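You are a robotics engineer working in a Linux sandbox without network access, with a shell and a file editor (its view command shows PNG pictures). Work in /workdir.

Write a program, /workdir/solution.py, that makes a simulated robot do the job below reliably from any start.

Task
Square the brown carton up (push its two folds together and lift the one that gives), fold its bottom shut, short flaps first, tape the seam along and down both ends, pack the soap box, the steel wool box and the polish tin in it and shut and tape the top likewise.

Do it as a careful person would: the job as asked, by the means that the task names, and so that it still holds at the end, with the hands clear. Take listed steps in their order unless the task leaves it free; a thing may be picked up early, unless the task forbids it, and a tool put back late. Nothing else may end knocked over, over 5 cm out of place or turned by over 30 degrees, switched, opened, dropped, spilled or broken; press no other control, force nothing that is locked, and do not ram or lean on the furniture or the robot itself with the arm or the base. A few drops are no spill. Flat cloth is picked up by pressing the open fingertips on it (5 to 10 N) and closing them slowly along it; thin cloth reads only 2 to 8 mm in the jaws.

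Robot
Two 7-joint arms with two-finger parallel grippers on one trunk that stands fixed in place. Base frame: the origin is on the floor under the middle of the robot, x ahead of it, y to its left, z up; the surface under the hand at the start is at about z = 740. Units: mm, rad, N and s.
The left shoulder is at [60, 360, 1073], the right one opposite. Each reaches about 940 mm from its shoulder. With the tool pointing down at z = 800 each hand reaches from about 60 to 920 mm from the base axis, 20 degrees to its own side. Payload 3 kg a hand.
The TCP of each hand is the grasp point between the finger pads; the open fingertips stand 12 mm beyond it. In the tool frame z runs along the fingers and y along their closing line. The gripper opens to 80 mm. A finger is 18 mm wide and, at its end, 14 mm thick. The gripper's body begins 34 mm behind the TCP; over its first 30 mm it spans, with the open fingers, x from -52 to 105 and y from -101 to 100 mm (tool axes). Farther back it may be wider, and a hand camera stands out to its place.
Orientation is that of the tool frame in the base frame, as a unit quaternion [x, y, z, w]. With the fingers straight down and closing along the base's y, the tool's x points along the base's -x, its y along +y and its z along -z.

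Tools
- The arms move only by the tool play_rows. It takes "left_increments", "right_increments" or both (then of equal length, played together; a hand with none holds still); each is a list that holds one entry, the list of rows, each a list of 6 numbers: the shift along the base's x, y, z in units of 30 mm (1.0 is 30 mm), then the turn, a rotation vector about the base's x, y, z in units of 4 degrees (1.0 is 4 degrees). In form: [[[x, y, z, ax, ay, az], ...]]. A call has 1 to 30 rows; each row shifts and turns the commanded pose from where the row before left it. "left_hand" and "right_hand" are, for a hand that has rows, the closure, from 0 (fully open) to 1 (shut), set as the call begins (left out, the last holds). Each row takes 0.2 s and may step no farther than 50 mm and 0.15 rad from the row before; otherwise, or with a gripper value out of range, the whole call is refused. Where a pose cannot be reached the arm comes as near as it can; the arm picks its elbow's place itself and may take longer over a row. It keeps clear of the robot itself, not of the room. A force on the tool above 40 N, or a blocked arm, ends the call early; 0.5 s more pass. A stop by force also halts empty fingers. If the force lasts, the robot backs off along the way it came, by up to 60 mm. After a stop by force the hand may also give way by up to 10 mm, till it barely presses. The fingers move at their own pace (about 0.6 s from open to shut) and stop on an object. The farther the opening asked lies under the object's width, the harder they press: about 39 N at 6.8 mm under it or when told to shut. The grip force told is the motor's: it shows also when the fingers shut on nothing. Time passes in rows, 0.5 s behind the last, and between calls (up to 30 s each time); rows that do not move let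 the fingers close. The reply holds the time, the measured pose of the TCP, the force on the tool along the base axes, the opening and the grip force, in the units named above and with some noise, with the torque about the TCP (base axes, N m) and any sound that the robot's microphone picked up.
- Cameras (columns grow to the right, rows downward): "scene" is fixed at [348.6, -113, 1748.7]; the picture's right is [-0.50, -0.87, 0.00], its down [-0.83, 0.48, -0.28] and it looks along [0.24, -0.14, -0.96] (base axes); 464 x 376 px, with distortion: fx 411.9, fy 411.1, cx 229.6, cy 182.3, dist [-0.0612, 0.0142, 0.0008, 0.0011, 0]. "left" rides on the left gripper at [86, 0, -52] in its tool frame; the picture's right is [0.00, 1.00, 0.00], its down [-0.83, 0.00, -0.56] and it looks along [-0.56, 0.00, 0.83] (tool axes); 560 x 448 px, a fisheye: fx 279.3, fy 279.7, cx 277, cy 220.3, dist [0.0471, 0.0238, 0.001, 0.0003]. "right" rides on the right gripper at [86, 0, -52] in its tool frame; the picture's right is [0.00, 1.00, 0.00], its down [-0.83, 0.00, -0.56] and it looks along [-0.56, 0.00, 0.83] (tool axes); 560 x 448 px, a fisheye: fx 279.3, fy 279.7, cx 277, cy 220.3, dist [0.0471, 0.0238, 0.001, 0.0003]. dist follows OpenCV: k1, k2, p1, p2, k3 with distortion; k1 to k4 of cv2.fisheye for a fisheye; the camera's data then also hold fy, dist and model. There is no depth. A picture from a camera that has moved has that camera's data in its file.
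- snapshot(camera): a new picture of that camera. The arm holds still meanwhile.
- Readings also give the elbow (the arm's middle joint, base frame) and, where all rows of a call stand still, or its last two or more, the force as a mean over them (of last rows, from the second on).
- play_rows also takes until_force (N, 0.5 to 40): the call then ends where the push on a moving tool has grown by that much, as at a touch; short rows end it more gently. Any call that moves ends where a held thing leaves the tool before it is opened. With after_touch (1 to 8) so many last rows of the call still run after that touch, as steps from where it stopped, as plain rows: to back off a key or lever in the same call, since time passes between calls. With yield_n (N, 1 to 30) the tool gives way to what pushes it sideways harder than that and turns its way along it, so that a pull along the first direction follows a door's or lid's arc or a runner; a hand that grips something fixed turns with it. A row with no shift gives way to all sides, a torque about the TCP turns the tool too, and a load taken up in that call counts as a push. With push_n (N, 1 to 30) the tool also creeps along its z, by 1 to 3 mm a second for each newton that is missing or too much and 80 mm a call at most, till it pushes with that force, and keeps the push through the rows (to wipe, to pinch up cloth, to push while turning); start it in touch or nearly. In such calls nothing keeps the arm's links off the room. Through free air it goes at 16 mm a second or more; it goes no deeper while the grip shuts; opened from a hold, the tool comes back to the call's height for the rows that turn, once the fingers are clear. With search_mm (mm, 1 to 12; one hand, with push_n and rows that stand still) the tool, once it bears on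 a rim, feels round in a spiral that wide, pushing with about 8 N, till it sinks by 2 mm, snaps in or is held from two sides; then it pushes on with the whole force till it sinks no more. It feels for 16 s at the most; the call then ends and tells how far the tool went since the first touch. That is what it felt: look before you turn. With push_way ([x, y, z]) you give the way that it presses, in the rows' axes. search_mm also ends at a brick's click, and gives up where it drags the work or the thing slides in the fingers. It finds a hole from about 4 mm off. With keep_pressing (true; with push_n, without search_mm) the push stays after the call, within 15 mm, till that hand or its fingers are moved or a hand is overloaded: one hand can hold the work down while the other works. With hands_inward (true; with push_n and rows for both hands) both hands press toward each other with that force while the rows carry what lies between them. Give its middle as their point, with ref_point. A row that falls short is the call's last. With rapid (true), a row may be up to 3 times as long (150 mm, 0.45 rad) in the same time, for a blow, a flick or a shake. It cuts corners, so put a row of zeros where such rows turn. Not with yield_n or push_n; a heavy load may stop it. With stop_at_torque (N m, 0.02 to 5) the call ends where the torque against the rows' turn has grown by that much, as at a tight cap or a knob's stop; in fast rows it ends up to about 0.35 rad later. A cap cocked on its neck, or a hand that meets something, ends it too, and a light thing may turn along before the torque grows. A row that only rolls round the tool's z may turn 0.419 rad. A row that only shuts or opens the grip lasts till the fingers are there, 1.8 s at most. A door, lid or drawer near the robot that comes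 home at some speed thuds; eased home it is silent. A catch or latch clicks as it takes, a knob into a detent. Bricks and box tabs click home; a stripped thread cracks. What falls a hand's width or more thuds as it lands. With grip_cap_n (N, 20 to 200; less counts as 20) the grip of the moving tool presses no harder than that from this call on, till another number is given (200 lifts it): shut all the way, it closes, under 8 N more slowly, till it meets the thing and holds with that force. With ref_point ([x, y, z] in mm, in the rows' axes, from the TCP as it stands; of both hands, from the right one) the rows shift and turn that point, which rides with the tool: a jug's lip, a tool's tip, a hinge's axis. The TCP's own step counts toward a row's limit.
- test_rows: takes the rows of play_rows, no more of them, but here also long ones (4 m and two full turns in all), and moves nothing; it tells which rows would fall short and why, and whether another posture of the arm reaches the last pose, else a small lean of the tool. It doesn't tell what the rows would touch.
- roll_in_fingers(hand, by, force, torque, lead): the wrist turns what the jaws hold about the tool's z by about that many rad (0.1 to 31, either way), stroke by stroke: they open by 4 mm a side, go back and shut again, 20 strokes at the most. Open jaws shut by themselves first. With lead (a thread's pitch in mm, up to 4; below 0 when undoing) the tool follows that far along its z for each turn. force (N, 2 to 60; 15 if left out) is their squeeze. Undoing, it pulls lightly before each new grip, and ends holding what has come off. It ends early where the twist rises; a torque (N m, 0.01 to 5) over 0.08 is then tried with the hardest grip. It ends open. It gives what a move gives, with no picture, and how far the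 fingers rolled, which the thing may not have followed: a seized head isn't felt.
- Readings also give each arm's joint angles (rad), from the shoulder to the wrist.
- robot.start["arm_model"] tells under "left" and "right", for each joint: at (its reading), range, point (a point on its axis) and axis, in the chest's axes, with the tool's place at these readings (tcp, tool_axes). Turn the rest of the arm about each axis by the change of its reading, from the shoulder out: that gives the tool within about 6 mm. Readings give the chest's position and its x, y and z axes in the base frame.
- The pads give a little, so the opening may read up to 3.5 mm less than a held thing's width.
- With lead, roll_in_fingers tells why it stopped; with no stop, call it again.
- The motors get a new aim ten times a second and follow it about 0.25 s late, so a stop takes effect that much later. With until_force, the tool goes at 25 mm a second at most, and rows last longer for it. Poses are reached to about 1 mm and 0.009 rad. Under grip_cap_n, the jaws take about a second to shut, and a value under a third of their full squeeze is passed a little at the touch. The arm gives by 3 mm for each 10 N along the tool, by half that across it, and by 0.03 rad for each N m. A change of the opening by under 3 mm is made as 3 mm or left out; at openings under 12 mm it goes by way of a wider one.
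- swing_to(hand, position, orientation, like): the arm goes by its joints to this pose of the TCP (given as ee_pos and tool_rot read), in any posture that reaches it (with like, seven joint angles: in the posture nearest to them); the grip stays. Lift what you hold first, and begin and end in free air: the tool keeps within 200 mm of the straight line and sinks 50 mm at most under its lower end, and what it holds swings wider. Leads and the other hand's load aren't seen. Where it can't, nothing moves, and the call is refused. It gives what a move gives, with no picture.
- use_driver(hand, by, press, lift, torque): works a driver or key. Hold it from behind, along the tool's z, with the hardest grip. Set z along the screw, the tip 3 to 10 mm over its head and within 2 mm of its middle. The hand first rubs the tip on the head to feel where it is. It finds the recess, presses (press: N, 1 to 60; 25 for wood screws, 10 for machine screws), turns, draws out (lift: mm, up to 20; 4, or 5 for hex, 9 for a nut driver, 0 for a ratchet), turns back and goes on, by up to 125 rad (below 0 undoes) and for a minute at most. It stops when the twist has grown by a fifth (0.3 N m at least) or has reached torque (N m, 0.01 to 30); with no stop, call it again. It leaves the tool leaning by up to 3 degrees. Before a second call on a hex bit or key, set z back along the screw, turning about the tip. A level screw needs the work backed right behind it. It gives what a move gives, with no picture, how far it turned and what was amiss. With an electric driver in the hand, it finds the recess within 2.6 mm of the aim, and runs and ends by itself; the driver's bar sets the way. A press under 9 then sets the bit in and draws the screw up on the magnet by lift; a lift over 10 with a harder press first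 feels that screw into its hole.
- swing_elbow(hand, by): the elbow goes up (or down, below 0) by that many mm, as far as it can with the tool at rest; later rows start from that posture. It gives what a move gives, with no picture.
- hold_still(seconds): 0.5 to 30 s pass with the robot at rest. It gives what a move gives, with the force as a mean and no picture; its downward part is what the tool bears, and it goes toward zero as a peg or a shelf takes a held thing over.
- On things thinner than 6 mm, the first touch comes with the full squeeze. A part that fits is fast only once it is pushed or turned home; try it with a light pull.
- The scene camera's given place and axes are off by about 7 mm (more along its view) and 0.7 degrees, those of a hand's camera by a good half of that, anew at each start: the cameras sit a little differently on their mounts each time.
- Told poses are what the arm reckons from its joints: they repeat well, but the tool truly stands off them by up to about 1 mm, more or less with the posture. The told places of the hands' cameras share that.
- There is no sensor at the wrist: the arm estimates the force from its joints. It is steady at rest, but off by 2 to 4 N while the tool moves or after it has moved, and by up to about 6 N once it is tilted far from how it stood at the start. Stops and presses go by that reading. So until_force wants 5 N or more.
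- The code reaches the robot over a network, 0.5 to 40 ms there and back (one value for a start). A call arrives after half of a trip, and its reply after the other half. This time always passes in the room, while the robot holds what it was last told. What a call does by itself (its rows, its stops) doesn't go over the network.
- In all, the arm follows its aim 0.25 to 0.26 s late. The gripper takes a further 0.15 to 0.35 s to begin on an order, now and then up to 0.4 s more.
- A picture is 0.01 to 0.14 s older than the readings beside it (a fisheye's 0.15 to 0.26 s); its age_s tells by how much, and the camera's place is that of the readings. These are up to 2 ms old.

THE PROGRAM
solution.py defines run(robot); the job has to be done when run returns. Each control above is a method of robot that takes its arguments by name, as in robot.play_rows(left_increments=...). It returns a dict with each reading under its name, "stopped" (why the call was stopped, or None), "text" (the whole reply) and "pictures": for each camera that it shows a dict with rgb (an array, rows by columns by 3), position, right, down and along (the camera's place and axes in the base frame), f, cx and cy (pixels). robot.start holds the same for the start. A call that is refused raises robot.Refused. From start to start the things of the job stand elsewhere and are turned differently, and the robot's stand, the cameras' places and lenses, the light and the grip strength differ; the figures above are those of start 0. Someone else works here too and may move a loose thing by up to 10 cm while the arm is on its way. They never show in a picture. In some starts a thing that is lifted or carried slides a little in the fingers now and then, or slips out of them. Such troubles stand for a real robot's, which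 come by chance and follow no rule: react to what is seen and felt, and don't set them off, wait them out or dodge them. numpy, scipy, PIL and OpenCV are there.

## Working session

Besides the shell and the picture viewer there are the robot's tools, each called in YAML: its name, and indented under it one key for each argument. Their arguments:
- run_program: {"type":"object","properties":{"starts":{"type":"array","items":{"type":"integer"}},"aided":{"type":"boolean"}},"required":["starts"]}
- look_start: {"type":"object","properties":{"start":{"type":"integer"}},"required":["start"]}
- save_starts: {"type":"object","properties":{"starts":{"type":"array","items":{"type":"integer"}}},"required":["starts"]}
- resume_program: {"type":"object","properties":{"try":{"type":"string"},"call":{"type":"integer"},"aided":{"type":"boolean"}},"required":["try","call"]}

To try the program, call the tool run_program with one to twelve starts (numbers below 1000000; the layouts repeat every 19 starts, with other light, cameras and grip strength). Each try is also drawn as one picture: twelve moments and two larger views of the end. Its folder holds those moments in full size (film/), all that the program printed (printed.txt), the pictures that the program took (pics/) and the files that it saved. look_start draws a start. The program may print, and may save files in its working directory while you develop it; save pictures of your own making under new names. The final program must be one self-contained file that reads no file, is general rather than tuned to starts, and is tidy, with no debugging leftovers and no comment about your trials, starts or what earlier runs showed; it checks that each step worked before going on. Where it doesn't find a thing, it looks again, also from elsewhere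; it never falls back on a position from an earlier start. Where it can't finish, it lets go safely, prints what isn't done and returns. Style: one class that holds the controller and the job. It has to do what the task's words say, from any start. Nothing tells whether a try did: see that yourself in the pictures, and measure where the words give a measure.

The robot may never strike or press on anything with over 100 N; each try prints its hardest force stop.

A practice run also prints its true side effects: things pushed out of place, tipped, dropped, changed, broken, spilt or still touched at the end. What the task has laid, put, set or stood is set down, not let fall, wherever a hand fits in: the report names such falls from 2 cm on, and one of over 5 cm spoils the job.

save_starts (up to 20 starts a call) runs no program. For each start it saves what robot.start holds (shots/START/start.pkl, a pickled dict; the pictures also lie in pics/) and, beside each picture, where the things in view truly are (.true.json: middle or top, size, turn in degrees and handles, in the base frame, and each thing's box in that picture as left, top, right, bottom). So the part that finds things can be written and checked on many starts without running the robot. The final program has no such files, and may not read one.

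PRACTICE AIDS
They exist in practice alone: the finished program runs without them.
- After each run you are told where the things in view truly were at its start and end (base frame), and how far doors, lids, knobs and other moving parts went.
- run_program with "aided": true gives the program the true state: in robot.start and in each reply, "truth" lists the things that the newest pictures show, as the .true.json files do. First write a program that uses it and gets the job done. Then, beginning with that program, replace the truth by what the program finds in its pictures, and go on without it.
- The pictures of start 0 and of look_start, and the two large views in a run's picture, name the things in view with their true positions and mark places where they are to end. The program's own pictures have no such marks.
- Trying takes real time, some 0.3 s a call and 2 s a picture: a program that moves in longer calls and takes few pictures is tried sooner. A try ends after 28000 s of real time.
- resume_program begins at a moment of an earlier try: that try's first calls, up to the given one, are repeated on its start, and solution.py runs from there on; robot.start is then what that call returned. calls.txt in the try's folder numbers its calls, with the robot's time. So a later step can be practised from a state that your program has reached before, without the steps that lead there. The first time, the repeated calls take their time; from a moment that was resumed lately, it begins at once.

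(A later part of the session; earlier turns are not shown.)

```bash
cd /workdir; mkdir -p dev; cat > dev/lib0.py <<'E'
import time, json, pickle, os
import numpy as np, cv2
from scipy.spatial.transform import Rotation as Rot, Slerp

def unit(v):
    v = np.asarray(v, float); return v/np.linalg.norm(v)
def frame(z, x=None, y=None):
    z = unit(z)
    if x is not None:
        x = unit(np.asarray(x, float)-z*np.dot(x, z)); y = np.cross(z, x)
    else:
        y = unit(np.asarray(y, float)-z*np.dot(y, z)); x = np.cross(y, z)
    return np.column_stack([x, y, z])
def rot(ax, deg):
    return Rot.from_rotvec(unit(ax)*np.radians(deg)).as_matrix()
X, Y, Z = np.eye(3)
DOWN = frame(-Z, x=-X)
np.set_printoptions(precision=1, suppress=True, linewidth=200)

class Bot:
    def __init__(s, robot):
        s.r = robot; s.o = robot.start; s.cmd = {}; s.truth = {}; s.n = 0
        s.take(s.o)
        for h in ('left', 'right'): s.sync(h)
    def take(s, o):
        s.o = {**s.o, **o}
        for t in (o.get('truth') or []):
            s.truth[t['name']] = t
        return o
    def pose(s, h):
        return np.array(s.o[h+'_ee_pos'], float), Rot.from_quat(s.o[h+'_tool_rot']).as_matrix()
    def force(s, h): return np.array(s.o[h+'_force'], float)
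    def sync(s, h): s.cmd[h] = s.pose(h)
    def snap(s, cam):
        s.n += 1
        return s.take(s.r.snapshot(camera=cam))['pictures'][cam]
    def play(s, paths, grip={}, **kw):
        n = max(len(p) for p in paths.values())
        for a in range(0, n, 30):
            args = dict(kw)
            for h, path in paths.items():
                path = list(path)+[path[-1]]*(n-len(path))
                p0, R0 = s.cmd[h]; rows = []
                for p, R in path[a:a+30]:
                    rows.append([*((p-p0)/30), *(np.degrees(Rot.from_matrix(R@R0.T).as_rotvec())/4)])
                    p0, R0 = p, R
                args[h+'_increments'] = [[[float(v) for v in r] for r in rows]]
                if h in grip: args[h+'_hand'] = float(np.clip(1-grip[h]/80, 0, 1))
                s.cmd[h] = (p0, R0)
            s.n += 1
            o = s.take(s.r.play_rows(**args))
            if o['stopped']:
                print('  stopped:', o['stopped'])
                for h in paths: s.sync(h)
                return o
        return o
    def line(s, a, b, n):
        rv = Rot.from_matrix(b[1]@a[1].T).as_rotvec()
        return [(a[0]+(b[0]-a[0])*t, Rot.from_rotvec(rv*t).as_matrix()@a[1]) for t in np.arange(1, n+1)/n]
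    def move(s, left=None, right=None, step=35, turn=0.13, grip={}, hold=0, **kw):
        goals = {h: (np.asarray(g[0], float), g[1] if g[1] is not None else s.cmd[h][1]) for h, g in (('left', left), ('right', right)) if g is not None}
        for h in grip: goals.setdefault(h, s.cmd[h])
        n = 1
        for h, (p, R) in goals.items():
            n = max(n, int(np.ceil(np.linalg.norm(p-s.cmd[h][0])/step)), int(np.ceil(Rot.from_matrix(R@s.cmd[h][1].T).magnitude()/turn)))
        return s.play({h: s.line(s.cmd[h], g, n)+[g]*hold for h, g in goals.items()}, grip, **kw)
    def cam_pose(s, eye, target, up):
        """tool pose that puts the hand camera at eye, looking at target; the fingers lie toward up."""
        a = unit(np.asarray(target, float)-eye); d = unit(np.asarray(up, float)-a*np.dot(up, a))
        C = np.column_stack([np.cross(d, a), d, a])
        Ct = np.column_stack([[0, 1, 0], [-0.827, 0, -0.562], [-0.562, 0, 0.827]])
        R = Rot.from_matrix(C@Ct.T).as_matrix()
        return np.asarray(eye, float)-R@[86, 0, -52], R
E
cat > dev/e1.py <<'E'
def run(robot):
    b = Bot(robot)
    print(os.getcwd(), list(robot.start.keys()))
    t0=time.time()
    b.move(left=([450,400,1050],DOWN), right=b.cam_pose([640,-330,1080],[900,-260,850],[1,0,1]), hold=1)
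    print(b.o['text']); print(time.time()-t0)
    b.snap('right')
    print(b.o['text']); print(time.time()-t0)
    for eye,tg,up in [([574,-586,1000],[574,-586,760],[1,0,0]),([680,-560,915],[680,-560,760],[1,0,0]),([500,-600,915],[500,-600,760],[1,0,0]),
        ([660,-460,880],[680,-560,770],[0,0,1]),([540,-470,890],[560,-590,770],[0,0,1]),([600,-560,950],[650,-560,770],[1,0,0]),([700,-670,880],[680,-560,770],[0,0,1]),([580,-720,890],[560,-590,770],[0,0,1])]:
        b.move(right=b.cam_pose(eye,tg,up),hold=1)
        print(b.pose('right')[0], b.cmd['right'][0])
        b.snap('right')
    b.move(right=([350,-650,1050],DOWN))
    b.snap('scene')
    print(json.dumps(b.o['truth']))
E
cat > mk.sh <<'E'
#!/bin/bash
cd /workdir; rm -f solution.py; for f in "$@"; do cat dev/$f.py >> solution.py; done; python3 -m py_compile solution.py
E
chmod +x mk.sh; ./mk.sh lib0 e1
```

```text
(no output)
```

run_program:
  starts: [0]
  aided: true

```text
start 0: the program ran to its end; ended at 25 s after 20 calls; force stops 0; side effects: none; picture: runs/002_start0/film.png
truly, at the start (base frame, mm): brown carton middle [503.0, -245.0, 742.0], turned -79.0 degrees; soap box middle [667.0, -18.0, 757.0], turned 109.0 degrees; brown carton inside top [459.0, -254.0, 818.0], turned -79.0 degrees; steel wool box middle [487.0, -31.0, 760.0], turned 38.0 degrees; polish tin middle [499.0, 118.0, 756.0], turned -109.0 degrees; orange cloth middle [763.0, 180.0, 766.0], its own corners [[837.0, 143.0, 743.0], [753.0, 228.0, 743.0], [665.0, 235.0, 743.0], [762.0, 56.0, 743.0]], 28% lying open; brown carton back wall middle [531.0, -393.0, 751.0], turned to 178.0 degrees (shut 90.0, open 0.0); brown carton back bottom flap middle [443.0, -409.0, 751.0], turned to 0.0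 degrees (shut 90.0, open 0.0); brown carton back top flap middle [618.0, -376.0, 751.0], turned to 0.0 degrees (shut 90.0, open 0.0); brown carton front bottom flap middle [415.0, -262.0, 742.0], turned to 0.0 degrees (shut 90.0, open 0.0); brown carton left wall middle [496.0, -211.0, 748.0], turned to 2.0 degrees (shut 90.0, open 0.0); brown carton left bottom flap middle [413.0, -227.0, 748.0], turned to 0.0 degrees (shut 90.0, open 0.0); brown carton front top flap middle [590.0, -229.0, 742.0], turned to 0.0 degrees (shut 90.0, open 0.0); brown carton left top flap middle [580.0, -195.0, 748.0], turned to 0.0 degrees (shut 90.0, open 0.0); red tape gun middle [574.0, -586.0, 769.0], turned 10.0 degrees
truly, at the end (base frame, mm): brown carton middle [503.0, -245.0, 742.0], turned -79.0 degrees; soap box middle [667.0, -18.0, 757.0], turned 109.0 degrees; brown carton inside top [459.0, -254.0, 818.0], turned -79.0 degrees; steel wool box middle [487.0, -31.0, 760.0], turned 38.0 degrees; polish tin middle [499.0, 118.0, 756.0], turned -109.0 degrees; brown carton right bottom flap middle [454.0, -443.0, 744.0], turned to -0.0 degrees (shut 90.0, open 0.0); red tape gun middle [574.0, -586.0, 769.0], turned 10.0 degrees; brown carton back bottom flap middle [443.0, -409.0, 751.0], turned to 0.0 degrees (shut 90.0, open 0.0); brown carton back wall middle [531.0, -393.0, 751.0], turned to 178.0 degrees (shut 90.0, open 0.0)
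truly, parts that move: brown carton back wall turns from 90 (shut) to 0 (open) degrees: 178 at the start, 178 to 178 on the way, 178 at the end; brown carton back bottom flap turns from 90 (shut) to 0 (open) degrees: 0 at the start, 0 to 0 on the way, 0 at the end; brown carton back top flap turns from 90 (shut) to 0 (open) degrees: 0 at the start, 0 to 0 on the way, 0 at the end; brown carton front bottom flap turns from 90 (shut) to 0 (open) degrees: 0 at the start, 0 to 0 on the way, 0 at the end; brown carton left wall turns from 90 (shut) to 0 (open) degrees: 2 at the start, 2 to 2 on the way, 2 at the end; brown carton left bottom flap turns from 90 (shut) to 0 (open) degrees: 0 at the start, 0 to 0 on the way, 0 at the end; brown carton front top flap turns from 90 (shut) to 0 (open) degrees: 0 at the start, 0 to 0 on the way, 0 at the end; brown carton left top flap turns from 90 (shut) to 0 (open) degrees: 0 at the start, 0 to 0 on the way, 0 at the end
, 0.0]
right_width: 80.1
right_gripper_force: 0.2
right_joint angles: [0.003, 0.286, 0.038, 1.812, 0.213, 0.813, -0.213]
right_elbow: [228.0, -356.0, 1352.8]
left joints allow a turn about the tool's z of: [4.363, -2.967]
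right joints allow a turn about the tool's z of: [2.443, -4.014]
chest position: [0.1, 0.3, 1073.0]
chest axes: [[1.0, 0.0002, 0.0], [-0.0002, 1.0, 0.0], [0.0, 0.0, 1.0]]
2.3247478008270264
taken
4.486541986465454
[ 615.  -586.9  909.2] [ 615.9 -586.   908.7]
[ 709.9 -563.3  832.7] [ 721.9 -560.   823.7]
[ 530.1 -602.6  833.5] [ 541.9 -600.   823.7]
[ 667.3 -554.   851.5] [ 678.2 -551.   841.5]
[ 543.9 -565.8  864.8] [ 555.5 -563.2  855.7]
[ 653.7 -562.5  883. ] [ 664.8 -560.   873.2]
[ 671.5 -579.3  855.5] [ 683.1 -577.   845.8]
[ 553.6 -627.6  869. ] [ 565.4 -625.4  859.4]
[{"name": "brown carton", "centre": [503.0, -245.0, 742.0], "size": [220.0, 101.0, 4.0], "yaw": -79.0, "tilt": 0, "foot_top_z": [740.0, 743.0]}, {"name": "soap box", "centre": [667.0, -18.0, 757.0], "size": [90.0, 50.0, 34.0], "yaw": 109.0, "tilt": 0, "foot_top_z": [740.0, 774.0]}, {"name": "brown carton inside", "top": [459.0, -254.0, 818.0], "size": [208.0, 138.0], "yaw": -79.0}, {"name": "steel wool box", "centre": [487.0, -31.0, 760.0], "size": [100.0, 52.0, 40.0], "yaw": 38.0, "tilt": 0, "foot_top_z": [740.0, 780.0]}, {"name": "polish tin", "centre": [499.0, 118.0, 756.0], "size": [56.0, 56.0, 32.0], "yaw": -109.0, "tilt": 0, "foot_top_z": [740.0, 772.0]}, {"name": "brown carton right bottom flap", "centre": [454.0, -443.0, 744.0], "handles": [[420.0, -425.0, 744.0]], "moves": "turns", "axis": [-0.19, 0.98, -0.03], "pivot": [491.0, -436.0, 744.0], "now": -0.0, "shut_open": [90.0, 0.0]}, {"name": "red tape gun", "centre": [574.0, -586.0, 769.0], "size": [307.0, 125.0, 58.0], "yaw": 10.0, "tilt": 0, "foot_top_z": [740.0, 798.0], "handles": [[485.0, -619.0, 769.0]]}, {"name": "brown carton back bottom flap", "centre": [443.0, -409.0, 751.0], "handles": [[421.0, -450.0, 751.0]], "moves": "turns", "axis":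 [0.19, -0.98, 0.0], "pivot": [481.0, -402.0, 751.0], "now": 0.0, "shut_open": [90.0, 0.0]}, {"name": "brown carton right wall", "centre": [537.0, -427.0, 744.0], "moves": "turns", "axis": [-0.98, -0.19, 0.0], "pivot": [523.0, -353.0, 743.0], "now": 2.0, "shut_open": [90.0, 0.0]}, {"name": "brown carton back wall", "centre": [531.0, -393.0, 751.0], "moves": "turns", "axis": [-0.98, -0.19, 0.0], "pivot": [551.0, -501.0, 749.0], "now": 178.0, "shut_open": [90.0, 0.0]}]
```

```bash
cd /workdir; ls -R runs/002_start0 | head -70; cat runs/002_start0/calls.txt | cut -c1-250; head -c 2500 runs/002_start0/printed.txt
```

```text
runs/002_start0:
calls.txt
film
film.png
pics
printed.txt
solution.py

runs/002_start0/film:
00_0s.png
01_0s.png
02_5s.png
03_5s.png
04_12s.png
05_12s.png
06_21s.png
07_21s.png
08_25s.png
09_25s.png
10_25s.png
11_25s.png

runs/002_start0/pics:
000_left.json
000_left.png
000_right.json
000_right.png
000_scene.json
000_scene.png
002_right.json
002_right.png
005_right.json
005_right.png
007_right.json
007_right.png
009_right.json
009_right.png
012_right.json
012_right.png
014_right.json
014_right.png
016_right.json
016_right.png
019_right.json
019_right.png
021_right.json
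021_right.png
023_scene.json
023_scene.png
1 2.7 s play_rows
2 2.7 s snapshot
3 5.5 s play_rows
4 5.5 s snapshot
5 7.0 s play_rows
6 7.0 s snapshot
7 9.3 s play_rows
8 9.3 s snapshot
9 12.5 s play_rows
10 12.5 s snapshot
11 14.0 s play_rows
12 14.0 s snapshot
13 17.1 s play_rows
14 17.1 s snapshot
15 20.6 s play_rows
16 20.6 s snapshot
17 22.1 s play_rows
18 22.2 s snapshot
19 25.5 s play_rows
20 25.5 s snapshot
/workdir/runs/002_start0 ['stopped', 'text', 't', 'left_ee_pos', 'left_tool_rot', 'left_force', 'left_moment', 'left_width', 'left_gripper_force', 'left_joint angles', 'left_elbow', 'right_ee_pos', 'right_tool_rot', 'right_force', 'right_moment', 'right_width', 'right_gripper_force', 'right_joint angles', 'right_elbow', 'chest position', 'chest axes', 'truth', 'pictures', 'arm_model']
t: 2.7
left_ee_pos: [449.5, 399.0, 1050.2]
left_tool_rot: [0.0, 1.0, 0.0, 0.001]
left_force: [0.2, -0.1, -0.7]
left_moment: [0.26, 0.04, -0.13]
left_width: 80.1
left_gripper_force: 0.0
left_joint angles: [0.068, -0.463, -0.161, 2.592, -0.084, 1.007, -0.031]
left_elbow: [-7.0, 377.8, 1391.9]
right_ee_pos: [734.5, -312.4, 1052.3]
right_tool_rot: [-0.062, 0.987, 0.08, 0.122]
right_force: [0.6, -0.3, -0.9]
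right_moment: [0.12, 0.02, 0.0]
right_width: 80.1
right_gripper_force: 0.2
right_joint angles: [0.003, 0.286, 0.038, 1.812, 0.213, 0.813, -0.213]
right_elbow: [228.0, -356.0, 1352.8]
left joints allow a turn about the tool's z of: [4.363, -2.967]
right joints allow a turn about the tool's z of: [2.443, -4.014]
chest position: [0.1, 0.3, 1073.0]
chest axes: [[1.0, 0.0002, 0.0], [-0.0002, 1.0, 0.0], [0.0, 0.0, 1.0]]
2.3247478008270264
taken
4.486541986465454
[ 615.  -586.9  909.2] [ 615.9 -586.   908.7]
[ 709.9 -563.3  832.7] [ 721.9 -560.   823.7]
[ 530.1 -602.6  833.5] [ 541.9 -600.   823.7]
[ 667.3 -554.   851.5] [ 678.2 -551.   841.5]
[ 543.9 -565.8  864.8] [ 555.5 -563.2  855.7]
[ 653.7 -562.5  883. ] [ 664.8 -560.   873.2]
[ 671.5 -579.3  855.5] [ 683.1 -577.   845.8]
[ 553.6 -627.6  869. ] [ 565.4 -625.4  859.4]
[{"name": "brown carton", "centre": [503.0, -245.0, 742.0], "size": [220.0, 101.0, 4.0], "yaw": -79.0, "tilt": 0, "foot_top_z": [740.0, 743.0]}, {"name": "soap box", "centre": [667.0, -18.0, 757.0], "size": [90.0, 50.0, 34.0], "yaw": 109.0, "tilt": 0, "foot_top_z": [740.0, 774.0]}, {"name": "brown carton inside", "top": [459.0, -254.0, 818.0], "size": [208.0, 138.0], "yaw": -79.0}, {"name": "steel wool box", "centre": [487.0, -31.0, 760.0], "size": [100.0, 52.0, 40.0], "yaw": 38.0, "tilt": 0, "foot_top_z": [740.0, 780.0]}, {"name": "polish tin", "centre": [499.0, 118.0, 756.0], "size": [56.0, 56.0, 32.0], "yaw": -109.0, "tilt": 0, "foot_top_z": [740.0, 772.0]}, {"name": "brown carton right bottom flap", "centre": [454.0, -443.0, 744.0], "handles": [[420.0, -425.0, 744.0]], "moves": "turns", "axis": [-0.19, 0.98, -0.03], "pivot": [491.0, -436.0, 744.0], "now": -0.0,
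```

View /workdir/runs/002_start0/film.png

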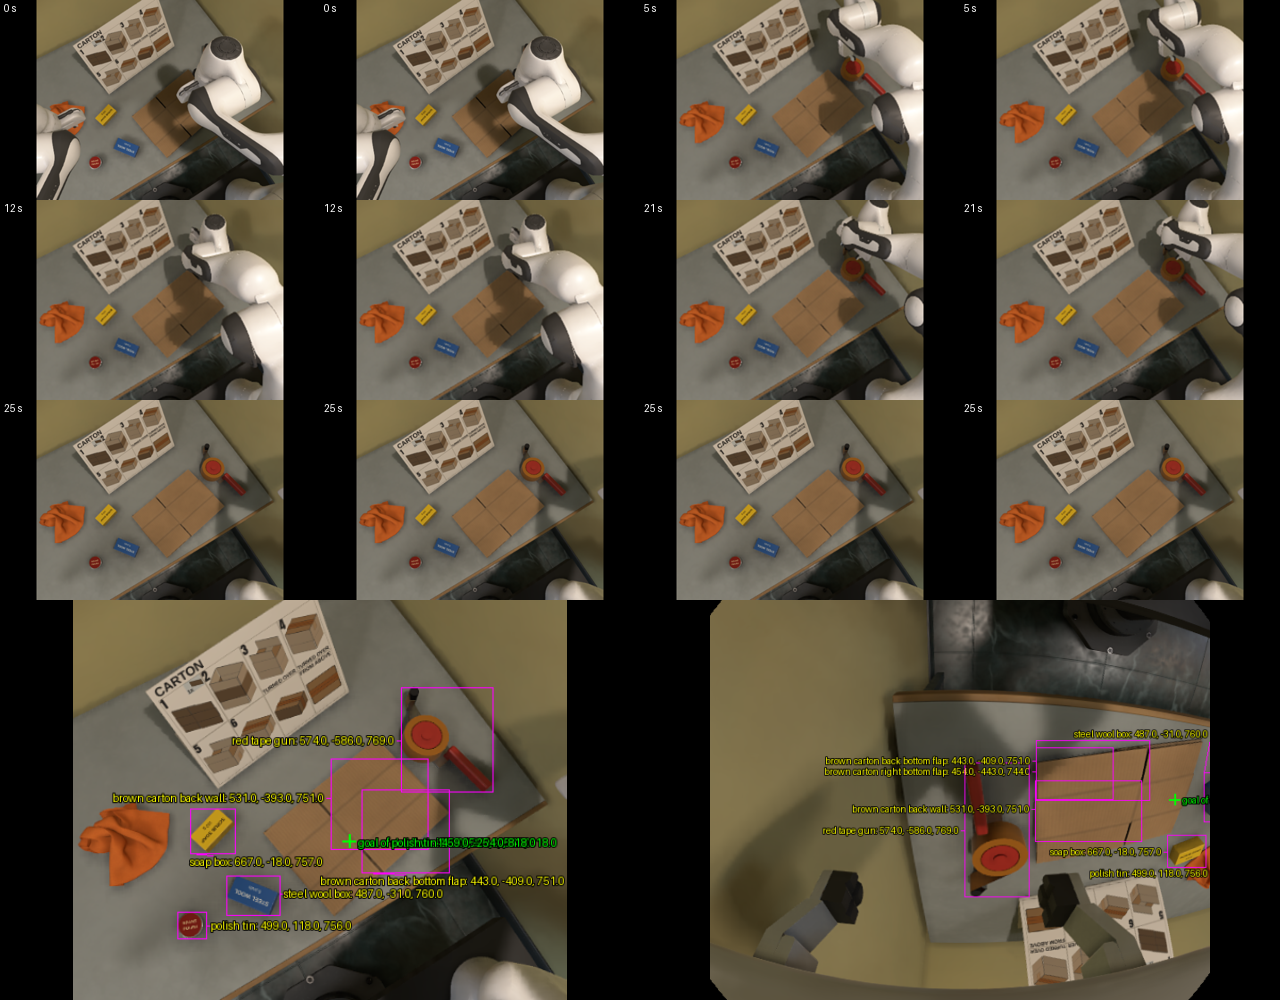

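```bash
cd /workdir; cat > g.py <<'E'
#!/usr/bin/env python3
# g.py out cols scale files...   (hand pictures are turned upright)
import sys, numpy as np, cv2
out,n,sc=sys.argv[1],int(sys.argv[2]),float(sys.argv[3])
L=[]
for f in sys.argv[4:]:
    im=cv2.imread(f)
    if '_left' in f or '_right' in f: im=im[::-1,::-1]
    im=cv2.resize(im,(int(560*sc),int(448*sc)),interpolation=cv2.INTER_CUBIC if sc>=0.83 else cv2.INTER_AREA)
    im=(255*(im/255.)**0.75).astype(np.uint8)
    cv2.putText(im,f.split('/')[-1][:-4],(3,14),0,0.5,(0,255,255),1)
    L.append(im)
while len(L)%n: L.append(L[0]*0)
cv2.imwrite('v/'+out+'.png',np.vstack([np.hstack(L[i:i+n]) for i in range(0,len(L),n)]))
E
chmod +x g.py; ./g.py a 3 1 runs/002_start0/pics/0{02,05,07,09,12,14,16,19,21}_right.png
```

```text
(no output)
```

View /workdir/v/a.png

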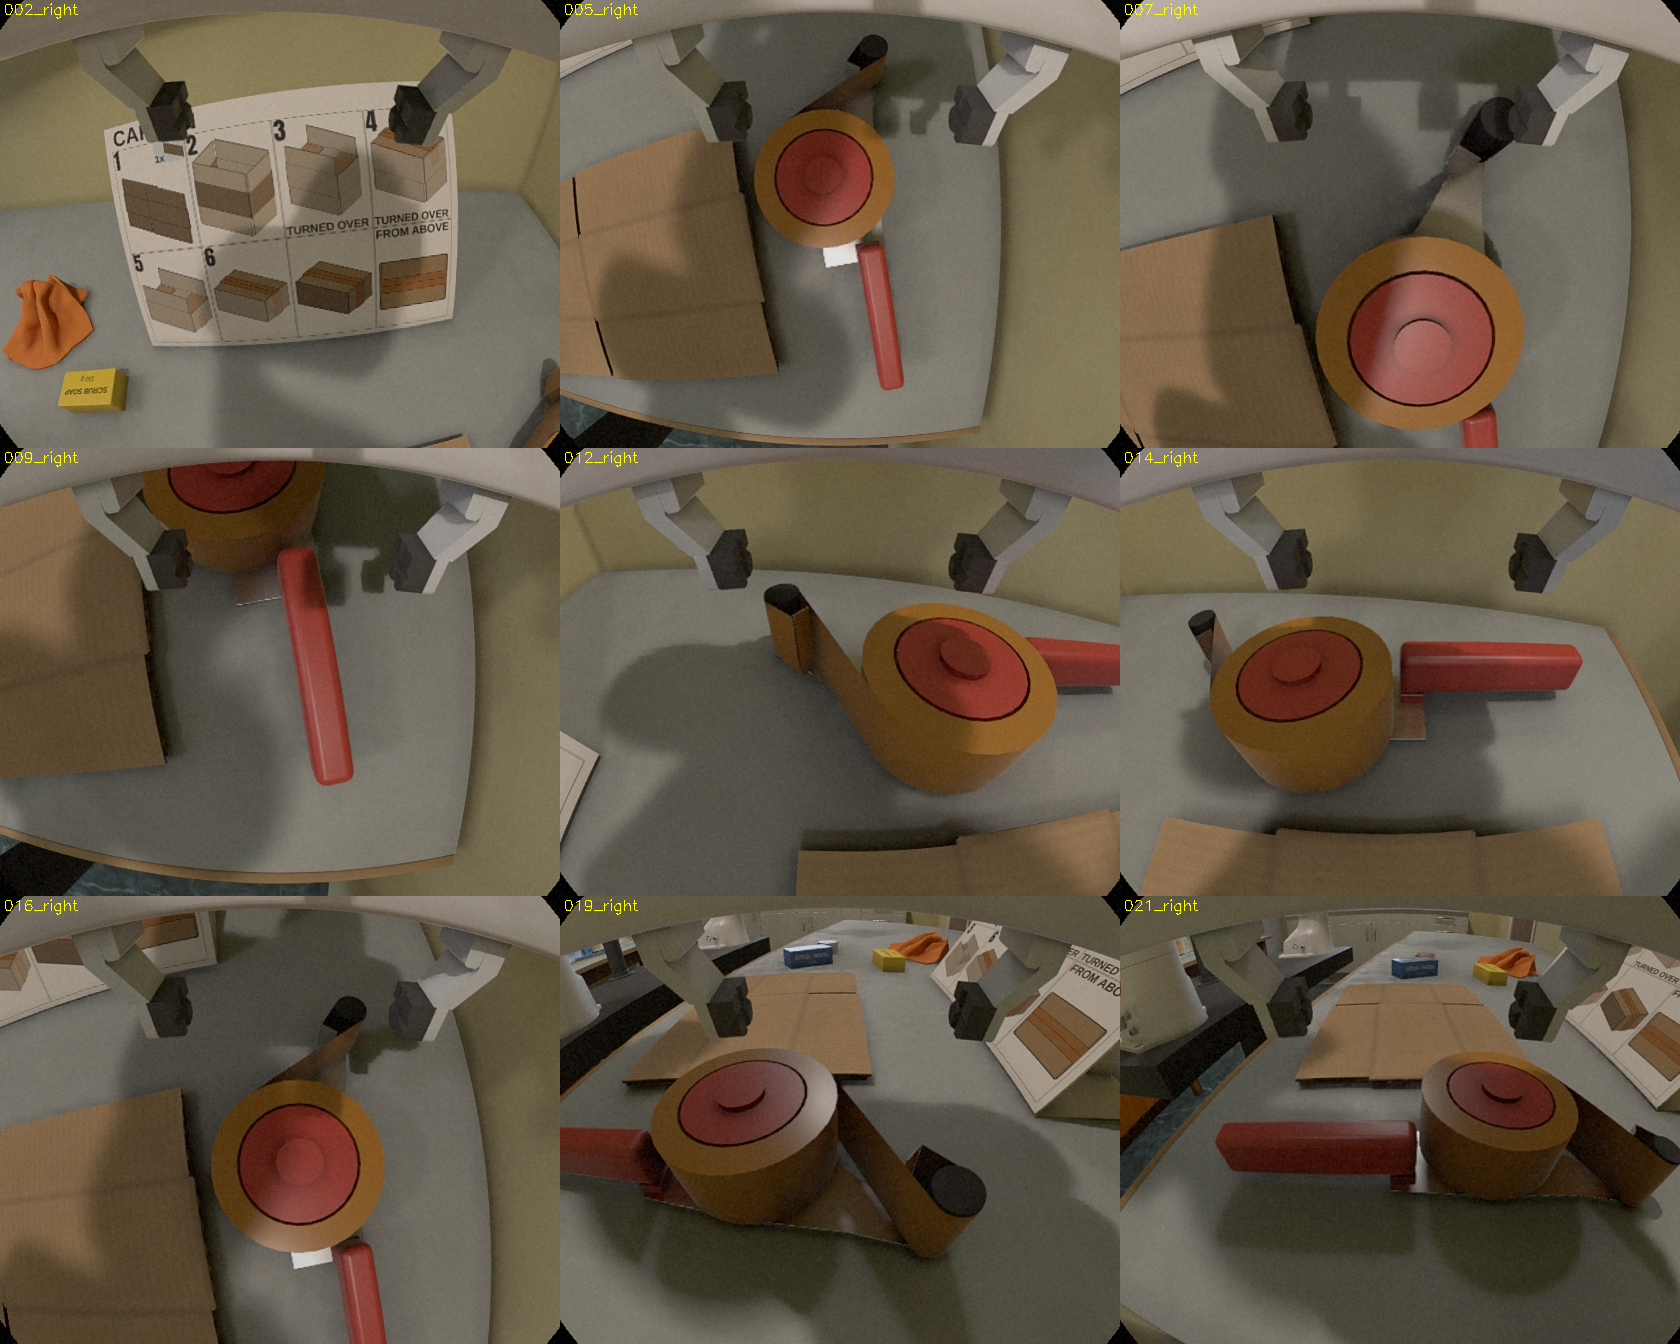

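```bash
cd /workdir; cat > dev/e1.py <<'E'
def run(robot):
    b = Bot(robot)
    b.move(left=([450,400,1050],DOWN), right=([600,-560,950],DOWN), hold=1)
    N=[715,-590,775]
    for eye,tg,up in [([712,-588,905],[690,-590,770],[0,-1,0]),([712,-588,880],[712,-600,770],[0,-1,0]),([730,-530,860],[712,-590,770],[0,0,1]),([760,-550,865],[712,-590,770],[0,-1,0.5]),
       ([680,-520,860],[712,-590,770],[0,0,1]),([740,-500,840],[712,-590,760],[0,0,1]),([600,-586,1000],[600,-586,760],[0,-1,0]),([490,-620,900],[490,-620,760],[0,-1,0])]:
        b.move(right=b.cam_pose(eye,tg,up),hold=1)
        print(b.pose('right')[0], b.cmd['right'][0], [l for l in b.o['text'].split('\n') if not l.startswith(('left','right_','chest'))])
        b.sync('right')
        b.snap('right')
E
./mk.sh lib0 e1
```

```text
(no output)
```

run_program:
  starts: [0]

```text
start 0: the program ran to its end; ended at 18 s after 17 calls; force stops 1, the hardest at 40 N; side effects: none; picture: runs/003_start0/film.png
truly, at the start (base frame, mm): brown carton middle [503.0, -245.0, 742.0], turned -79.0 degrees; soap box middle [667.0, -18.0, 757.0], turned 109.0 degrees; brown carton inside top [459.0, -254.0, 818.0], turned -79.0 degrees; steel wool box middle [487.0, -31.0, 760.0], turned 38.0 degrees; polish tin middle [499.0, 118.0, 756.0], turned -109.0 degrees; orange cloth middle [763.0, 180.0, 766.0], its own corners [[837.0, 143.0, 743.0], [753.0, 228.0, 743.0], [665.0, 235.0, 743.0], [762.0, 56.0, 743.0]], 28% lying open; brown carton back wall middle [531.0, -393.0, 751.0], turned to 178.0 degrees (shut 90.0, open 0.0); brown carton back bottom flap middle [443.0, -409.0, 751.0], turned to 0.0 degrees (shut 90.0, open 0.0); brown carton back top flap middle [618.0, -376.0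, 751.0], turned to 0.0 degrees (shut 90.0, open 0.0); brown carton front bottom flap middle [415.0, -262.0, 742.0], turned to 0.0 degrees (shut 90.0, open 0.0); brown carton left wall middle [496.0, -211.0, 748.0], turned to 2.0 degrees (shut 90.0, open 0.0); brown carton left bottom flap middle [413.0, -227.0, 748.0], turned to 0.0 degrees (shut 90.0, open 0.0); brown carton front top flap middle [590.0, -229.0, 742.0], turned to 0.0 degrees (shut 90.0, open 0.0); brown carton left top flap middle [580.0, -195.0, 748.0], turned to 0.0 degrees (shut 90.0, open 0.0); red tape gun middle [574.0, -586.0, 769.0], turned 10.0 degrees
truly, at the end (base frame, mm): brown carton middle [503.0, -245.0, 742.0], turned -79.0 degrees; soap box middle [667.0, -18.0, 757.0], turned 109.0 degrees; brown carton inside top [459.0, -254.0, 818.0], turned -79.0 degrees; steel wool box middle [487.0, -31.0, 760.0], turned 38.0 degrees; polish tin middle [499.0, 118.0, 756.0], turned -109.0 degrees; red tape gun middle [574.0, -586.0, 769.0], turned 10.0 degrees; brown carton right top flap middle [621.0, -411.0, 744.0], turned to -0.0 degrees (shut 90.0, open 0.0); brown carton right wall middle [537.0, -427.0, 744.0], turned to 2.0 degrees (shut 90.0, open 0.0); brown carton back wall middle [531.0, -393.0, 751.0], turned to 178.0 degrees (shut 90.0, open 0.0); brown carton back top flap middle [618.0, -376.0, 751.0], turned to 0.0 degrees (shut 90.0, open 0.0); brown carton right bottom flap middle [454.0, -443.0, 744.0], turned to -0.0 degrees (shut 90.0, open 0.0); brown carton back bottom flap middle [443.0, -409.0, 751.0], turned to 0.0 degrees (shut 90.0, open 0.0); brown carton front top flap middle [590.0, -229.0, 742.0], turned to 0.0 degrees (shut 90.0, open 0.0); brown carton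 front bottom flap middle [415.0, -262.0, 742.0], turned to 0.0 degrees (shut 90.0, open 0.0); carton leaflet middle [887.0, -265.0, 873.0], turned -81.0 degrees; brown carton left top flap middle [580.0, -195.0, 748.0], turned to 0.0 degrees (shut 90.0, open 0.0)
truly, parts that move: brown carton back wall turns from 90 (shut) to 0 (open) degrees: 178 at the start, 178 to 178 on the way, 178 at the end; brown carton back bottom flap turns from 90 (shut) to 0 (open) degrees: 0 at the start, 0 to 0 on the way, 0 at the end; brown carton back top flap turns from 90 (shut) to 0 (open) degrees: 0 at the start, 0 to 0 on the way, 0 at the end; brown carton front bottom flap turns from 90 (shut) to 0 (open) degrees: 0 at the start, 0 to 0 on the way, 0 at the end; brown carton left wall turns from 90 (shut) to 0 (open) degrees: 2 at the start, 2 to 2 on the way, 2 at the end; brown carton left bottom flap turns from 90 (shut) to 0 (open) degrees: 0 at the start, 0 to 0 on the way, 0 at the end; brown carton front top flap turns from 90 (shut) to 0 (open) degrees: 0 at the start, 0 to 0 on the way, 0 at the end; brown carton left top flap turns from 90 (shut) to 0 (open) degrees: 0 at the start, 0 to 0 on the way, 0 at the end
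  stopped: stopped in row 13 (right hand): the arm was blocked; the commanded pose is now the measured one
[ 676.6 -613.8  846.8] [ 676.6 -613.8  846.8] ['t: 5.7', "right joints allow a turn about the tool's z of: [1.571, -4.712]", 'the right wrist leant on something, up to 63 N', 'stops so far: 1', 'stopped in row 13 (right hand): the arm was blocked; the commanded pose is now the measured one']
  stopped: stopped in row 2 (right hand): the arm was blocked (hand on something outside); the commanded pose is now the measured one
[ 684.  -601.7  842.8] [ 684.  -601.7  842.8] ['t: 7.4', "right joints allow a turn about the tool's z of: [1.571, -4.712]", 'the right wrist leant on something, up to 27 N', 'stops so far: 2', 'stopped in row 2 (right hand): the arm was blocked (hand on something outside); the commanded pose is now the measured one']
[ 705.3 -613.   809.9] [ 705.1 -612.9  809. ] ['t: 9.4', "right joints allow a turn about the tool's z of: [1.047, -5.585]", 'stops so far: 2']
[ 719.8 -620.9  805.1] [ 720.4 -620.5  805.4] ['t: 11.1', "right joints allow a turn about the tool's z of: [0.698, -5.061]", 'stops so far: 2']
[ 717.9 -602.5  817.9] [ 717.9 -603.   817.8] ['t: 13.3', "right joints allow a turn about the tool's z of: [1.745, -4.887]", 'stops so far: 2']
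[ 712.  -592.4  812.4] [ 711.3 -592.4  812.8] ['t: 15.2', "right joints allow a turn about the tool's z of: [0.873, -5.76]", 'stops so far: 2']
  stopped: stopped in row 7 (right hand): the force on the tool passed its limit at 40 N (the readings are from after the stop); the commanded pose is now the measured one
[ 622.2 -618.7  890.7] [ 622.2 -618.7  890.7] ['t: 17.1', "right joints allow a turn about the tool's z of: [1.396, -5.236]", 'the right wrist leant on something, up to 37 N', 'stops so far: 3, the hardest at 40 N', 'stopped in row 7 (right hand): the force on the tool passed its limit at 40 N (the readings are from after the stop); the commanded pose is now the measured one']
  stopped: stopped in row 2 (right hand): the arm was blocked; the commanded pose is now the measured one
[ 618.  -617.8  886.4] [ 618.  -617.8  886.4] ['t: 18.0', "right joints allow a turn about the tool's z of: [1.396, -5.236]", 'the right wrist leant on something, up to 18 N', 'stops so far: 4, the hardest at 40 N', 'stopped in row 2 (right hand): the arm was blocked; the commanded pose is now the measured one']
```

```bash
cd /workdir; ./g.py a 3 1 $(ls runs/003_start0/pics/*_right.png | tail -8 | head -6)
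```

```text
(no output)
```

View /workdir/v/a.png

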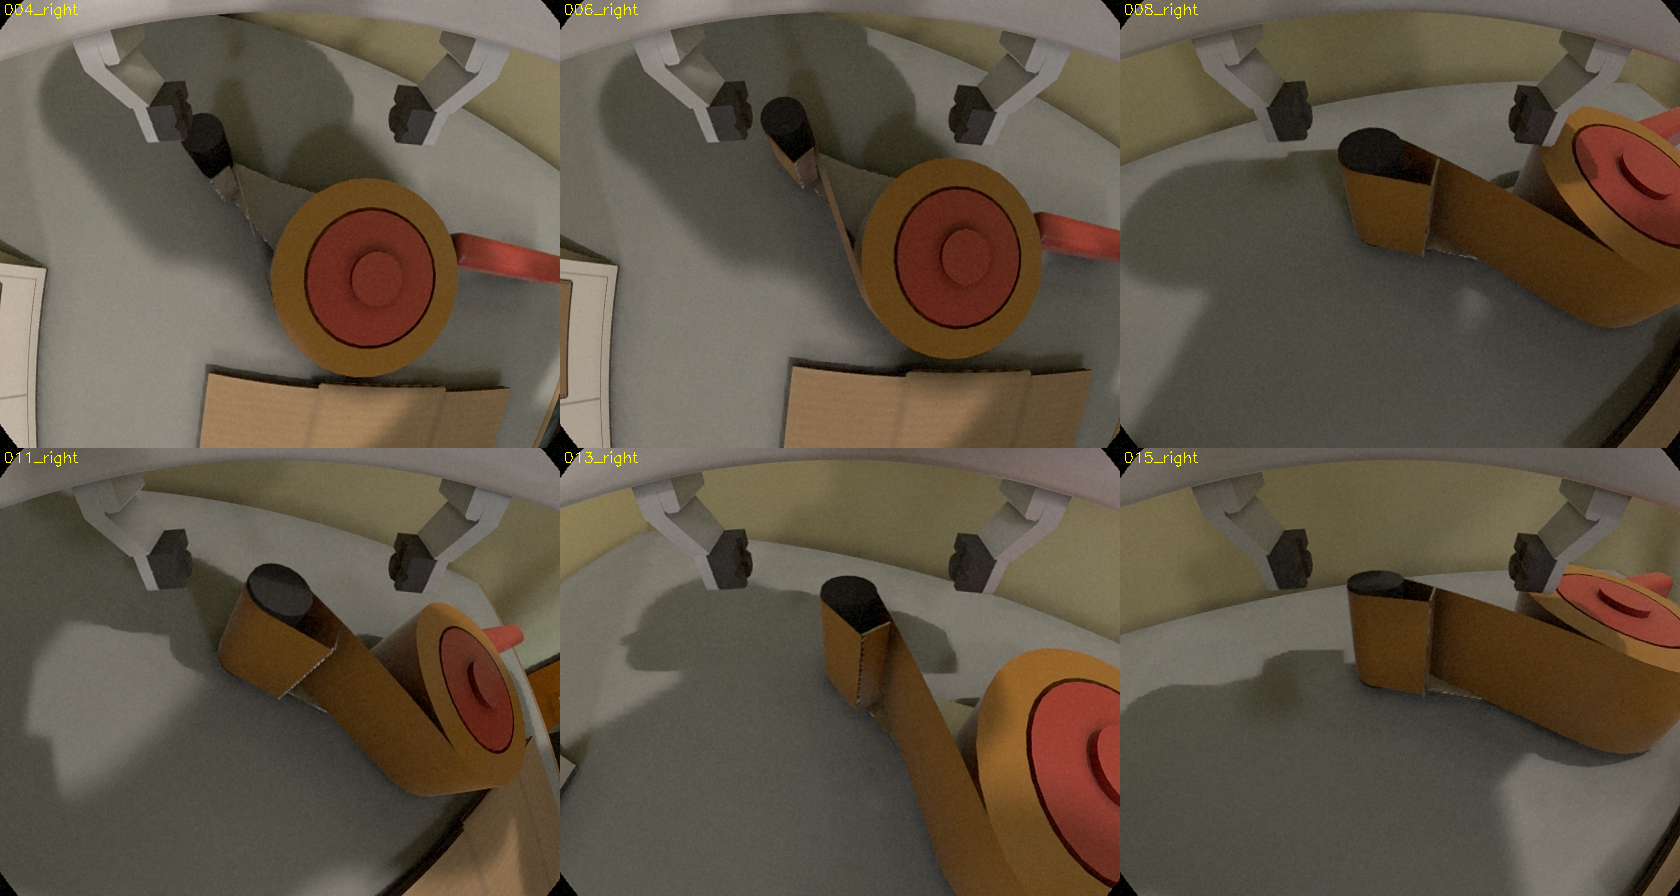

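```bash
cd /workdir; cat > cam.py <<'E'
import json, numpy as np, cv2, pickle
def load(f):
    p=json.load(open(f[:-4]+'.json')); p['rgb']=cv2.imread(f)[...,::-1].copy(); return p
def project(p,P):
    d=np.asarray(P,float)-np.asarray(p['position'])
    x,y,z=d@np.asarray(p['right']),d@np.asarray(p['down']),d@np.asarray(p['along'])
    k=p.get('dist',[0]*5)
    if p.get('model')=='fisheye':
        r=np.hypot(x,y)+1e-9; t=np.arctan2(r,z); t2=t*t
        s=t*(1+t2*(k[0]+t2*(k[1]+t2*(k[2]+t2*k[3]))))/r; u,v=x*s,y*s
    else:
        z=np.maximum(z,1); x,y=x/z,y/z; r2=x*x+y*y; s=1+r2*(k[0]+r2*(k[1]+r2*k[4]))
        u=x*s+2*k[2]*x*y+k[3]*(r2+2*x*x); v=y*s+k[2]*(r2+2*y*y)+2*k[3]*x*y
    return np.stack([p['f']*u+p['cx'],p.get('fy',p['f'])*v+p['cy']],-1)
def ray(p,uv):
    uv=np.asarray(uv,float).reshape(-1,1,2); K=np.array([[p['f'],0,p['cx']],[0,p.get('fy',p['f']),p['cy']],[0,0,1]])
    n=(cv2.fisheye.undistortPoints if p['model']=='fisheye' else cv2.undistortPoints)(uv,K,np.array(p['dist'],float))[:,0]
    d=n[:,:1]*p['right']+n[:,1:]*p['down']+np.asarray(p['along']); return d/np.linalg.norm(d,axis=1)[:,None]
def onz(p,uv,z):
    d=ray(p,uv); return np.asarray(p['position'])+d*((z-p['position'][2])/d[:,2:])
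def ortho(p,o,a,b,ra,rb,s,grid=0):
    """picture right = a, picture up = b"""
    A,B=np.meshgrid(np.arange(ra[0],ra[1],1/s),np.arange(rb[1],rb[0],-1/s))
    uv=project(p,np.asarray(o)+A[...,None]*np.asarray(a)+B[...,None]*np.asarray(b)).astype(np.float32)
    im=cv2.remap(p['rgb'][...,::-1].copy(),uv[...,0],uv[...,1],cv2.INTER_CUBIC)
    im=(255*(im/255.)**0.65).astype(np.uint8)
    if grid:
        g=im.copy()
        for v in range(int(np.ceil(ra[0]/grid))*grid,int(ra[1]),grid):
            c=int(round((v-ra[0])*s)); cv2.line(g,(c,0),(c,9999),(255,255,0),1); cv2.putText(im,str(v),(c+1,10),0,0.35,(0,255,255),1)
        for v in range(int(np.ceil(rb[0]/grid))*grid,int(rb[1]),grid):
            c=int(round((rb[1]-v)*s)); cv2.line(g,(0,c),(9999,c),(255,255,0),1); cv2.putText(im,str(v),(0,c-1),0,0.35,(0,255,255),1)
        im=cv2.addWeighted(im,0.8,g,0.2,0)
    return im
E
python3 - <<'E'
from cam import *
import glob
c,s=np.cos(np.radians(10)),np.sin(np.radians(10))
u=np.array([c,s,0]);v=np.array([-s,c,0])
R='runs/002_start0/pics/';Q='runs/003_start0/pics/'
a=ortho(load(R+'005_right.png'),[574,-586,793],u,v,(-170,170),(-75,75),3,20)
b=ortho(load(R+'005_right.png'),[574,-586,741],u,v,(-170,170),(-75,75),3,20)
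d=np.hstack([ortho(load(f),[574,-586,794],u,v,(110,167),(-60,-5),6,10) for f in [R+'007_right.png',Q+'011_right.png',Q+'008_right.png']])[:,:a.shape[1]]
cv2.imwrite('v/a.png',np.vstack([a,b,d]))
p=pickle.load(open('shots/17/start.pkl','rb'))['pictures']['scene']
cv2.imwrite('v/b.png',ortho(p,[574,-486,740],[0,-1,0],[1,0,0],(-1300,300),(-450,650),0.7,100))
E
```

```text
(no output)
```

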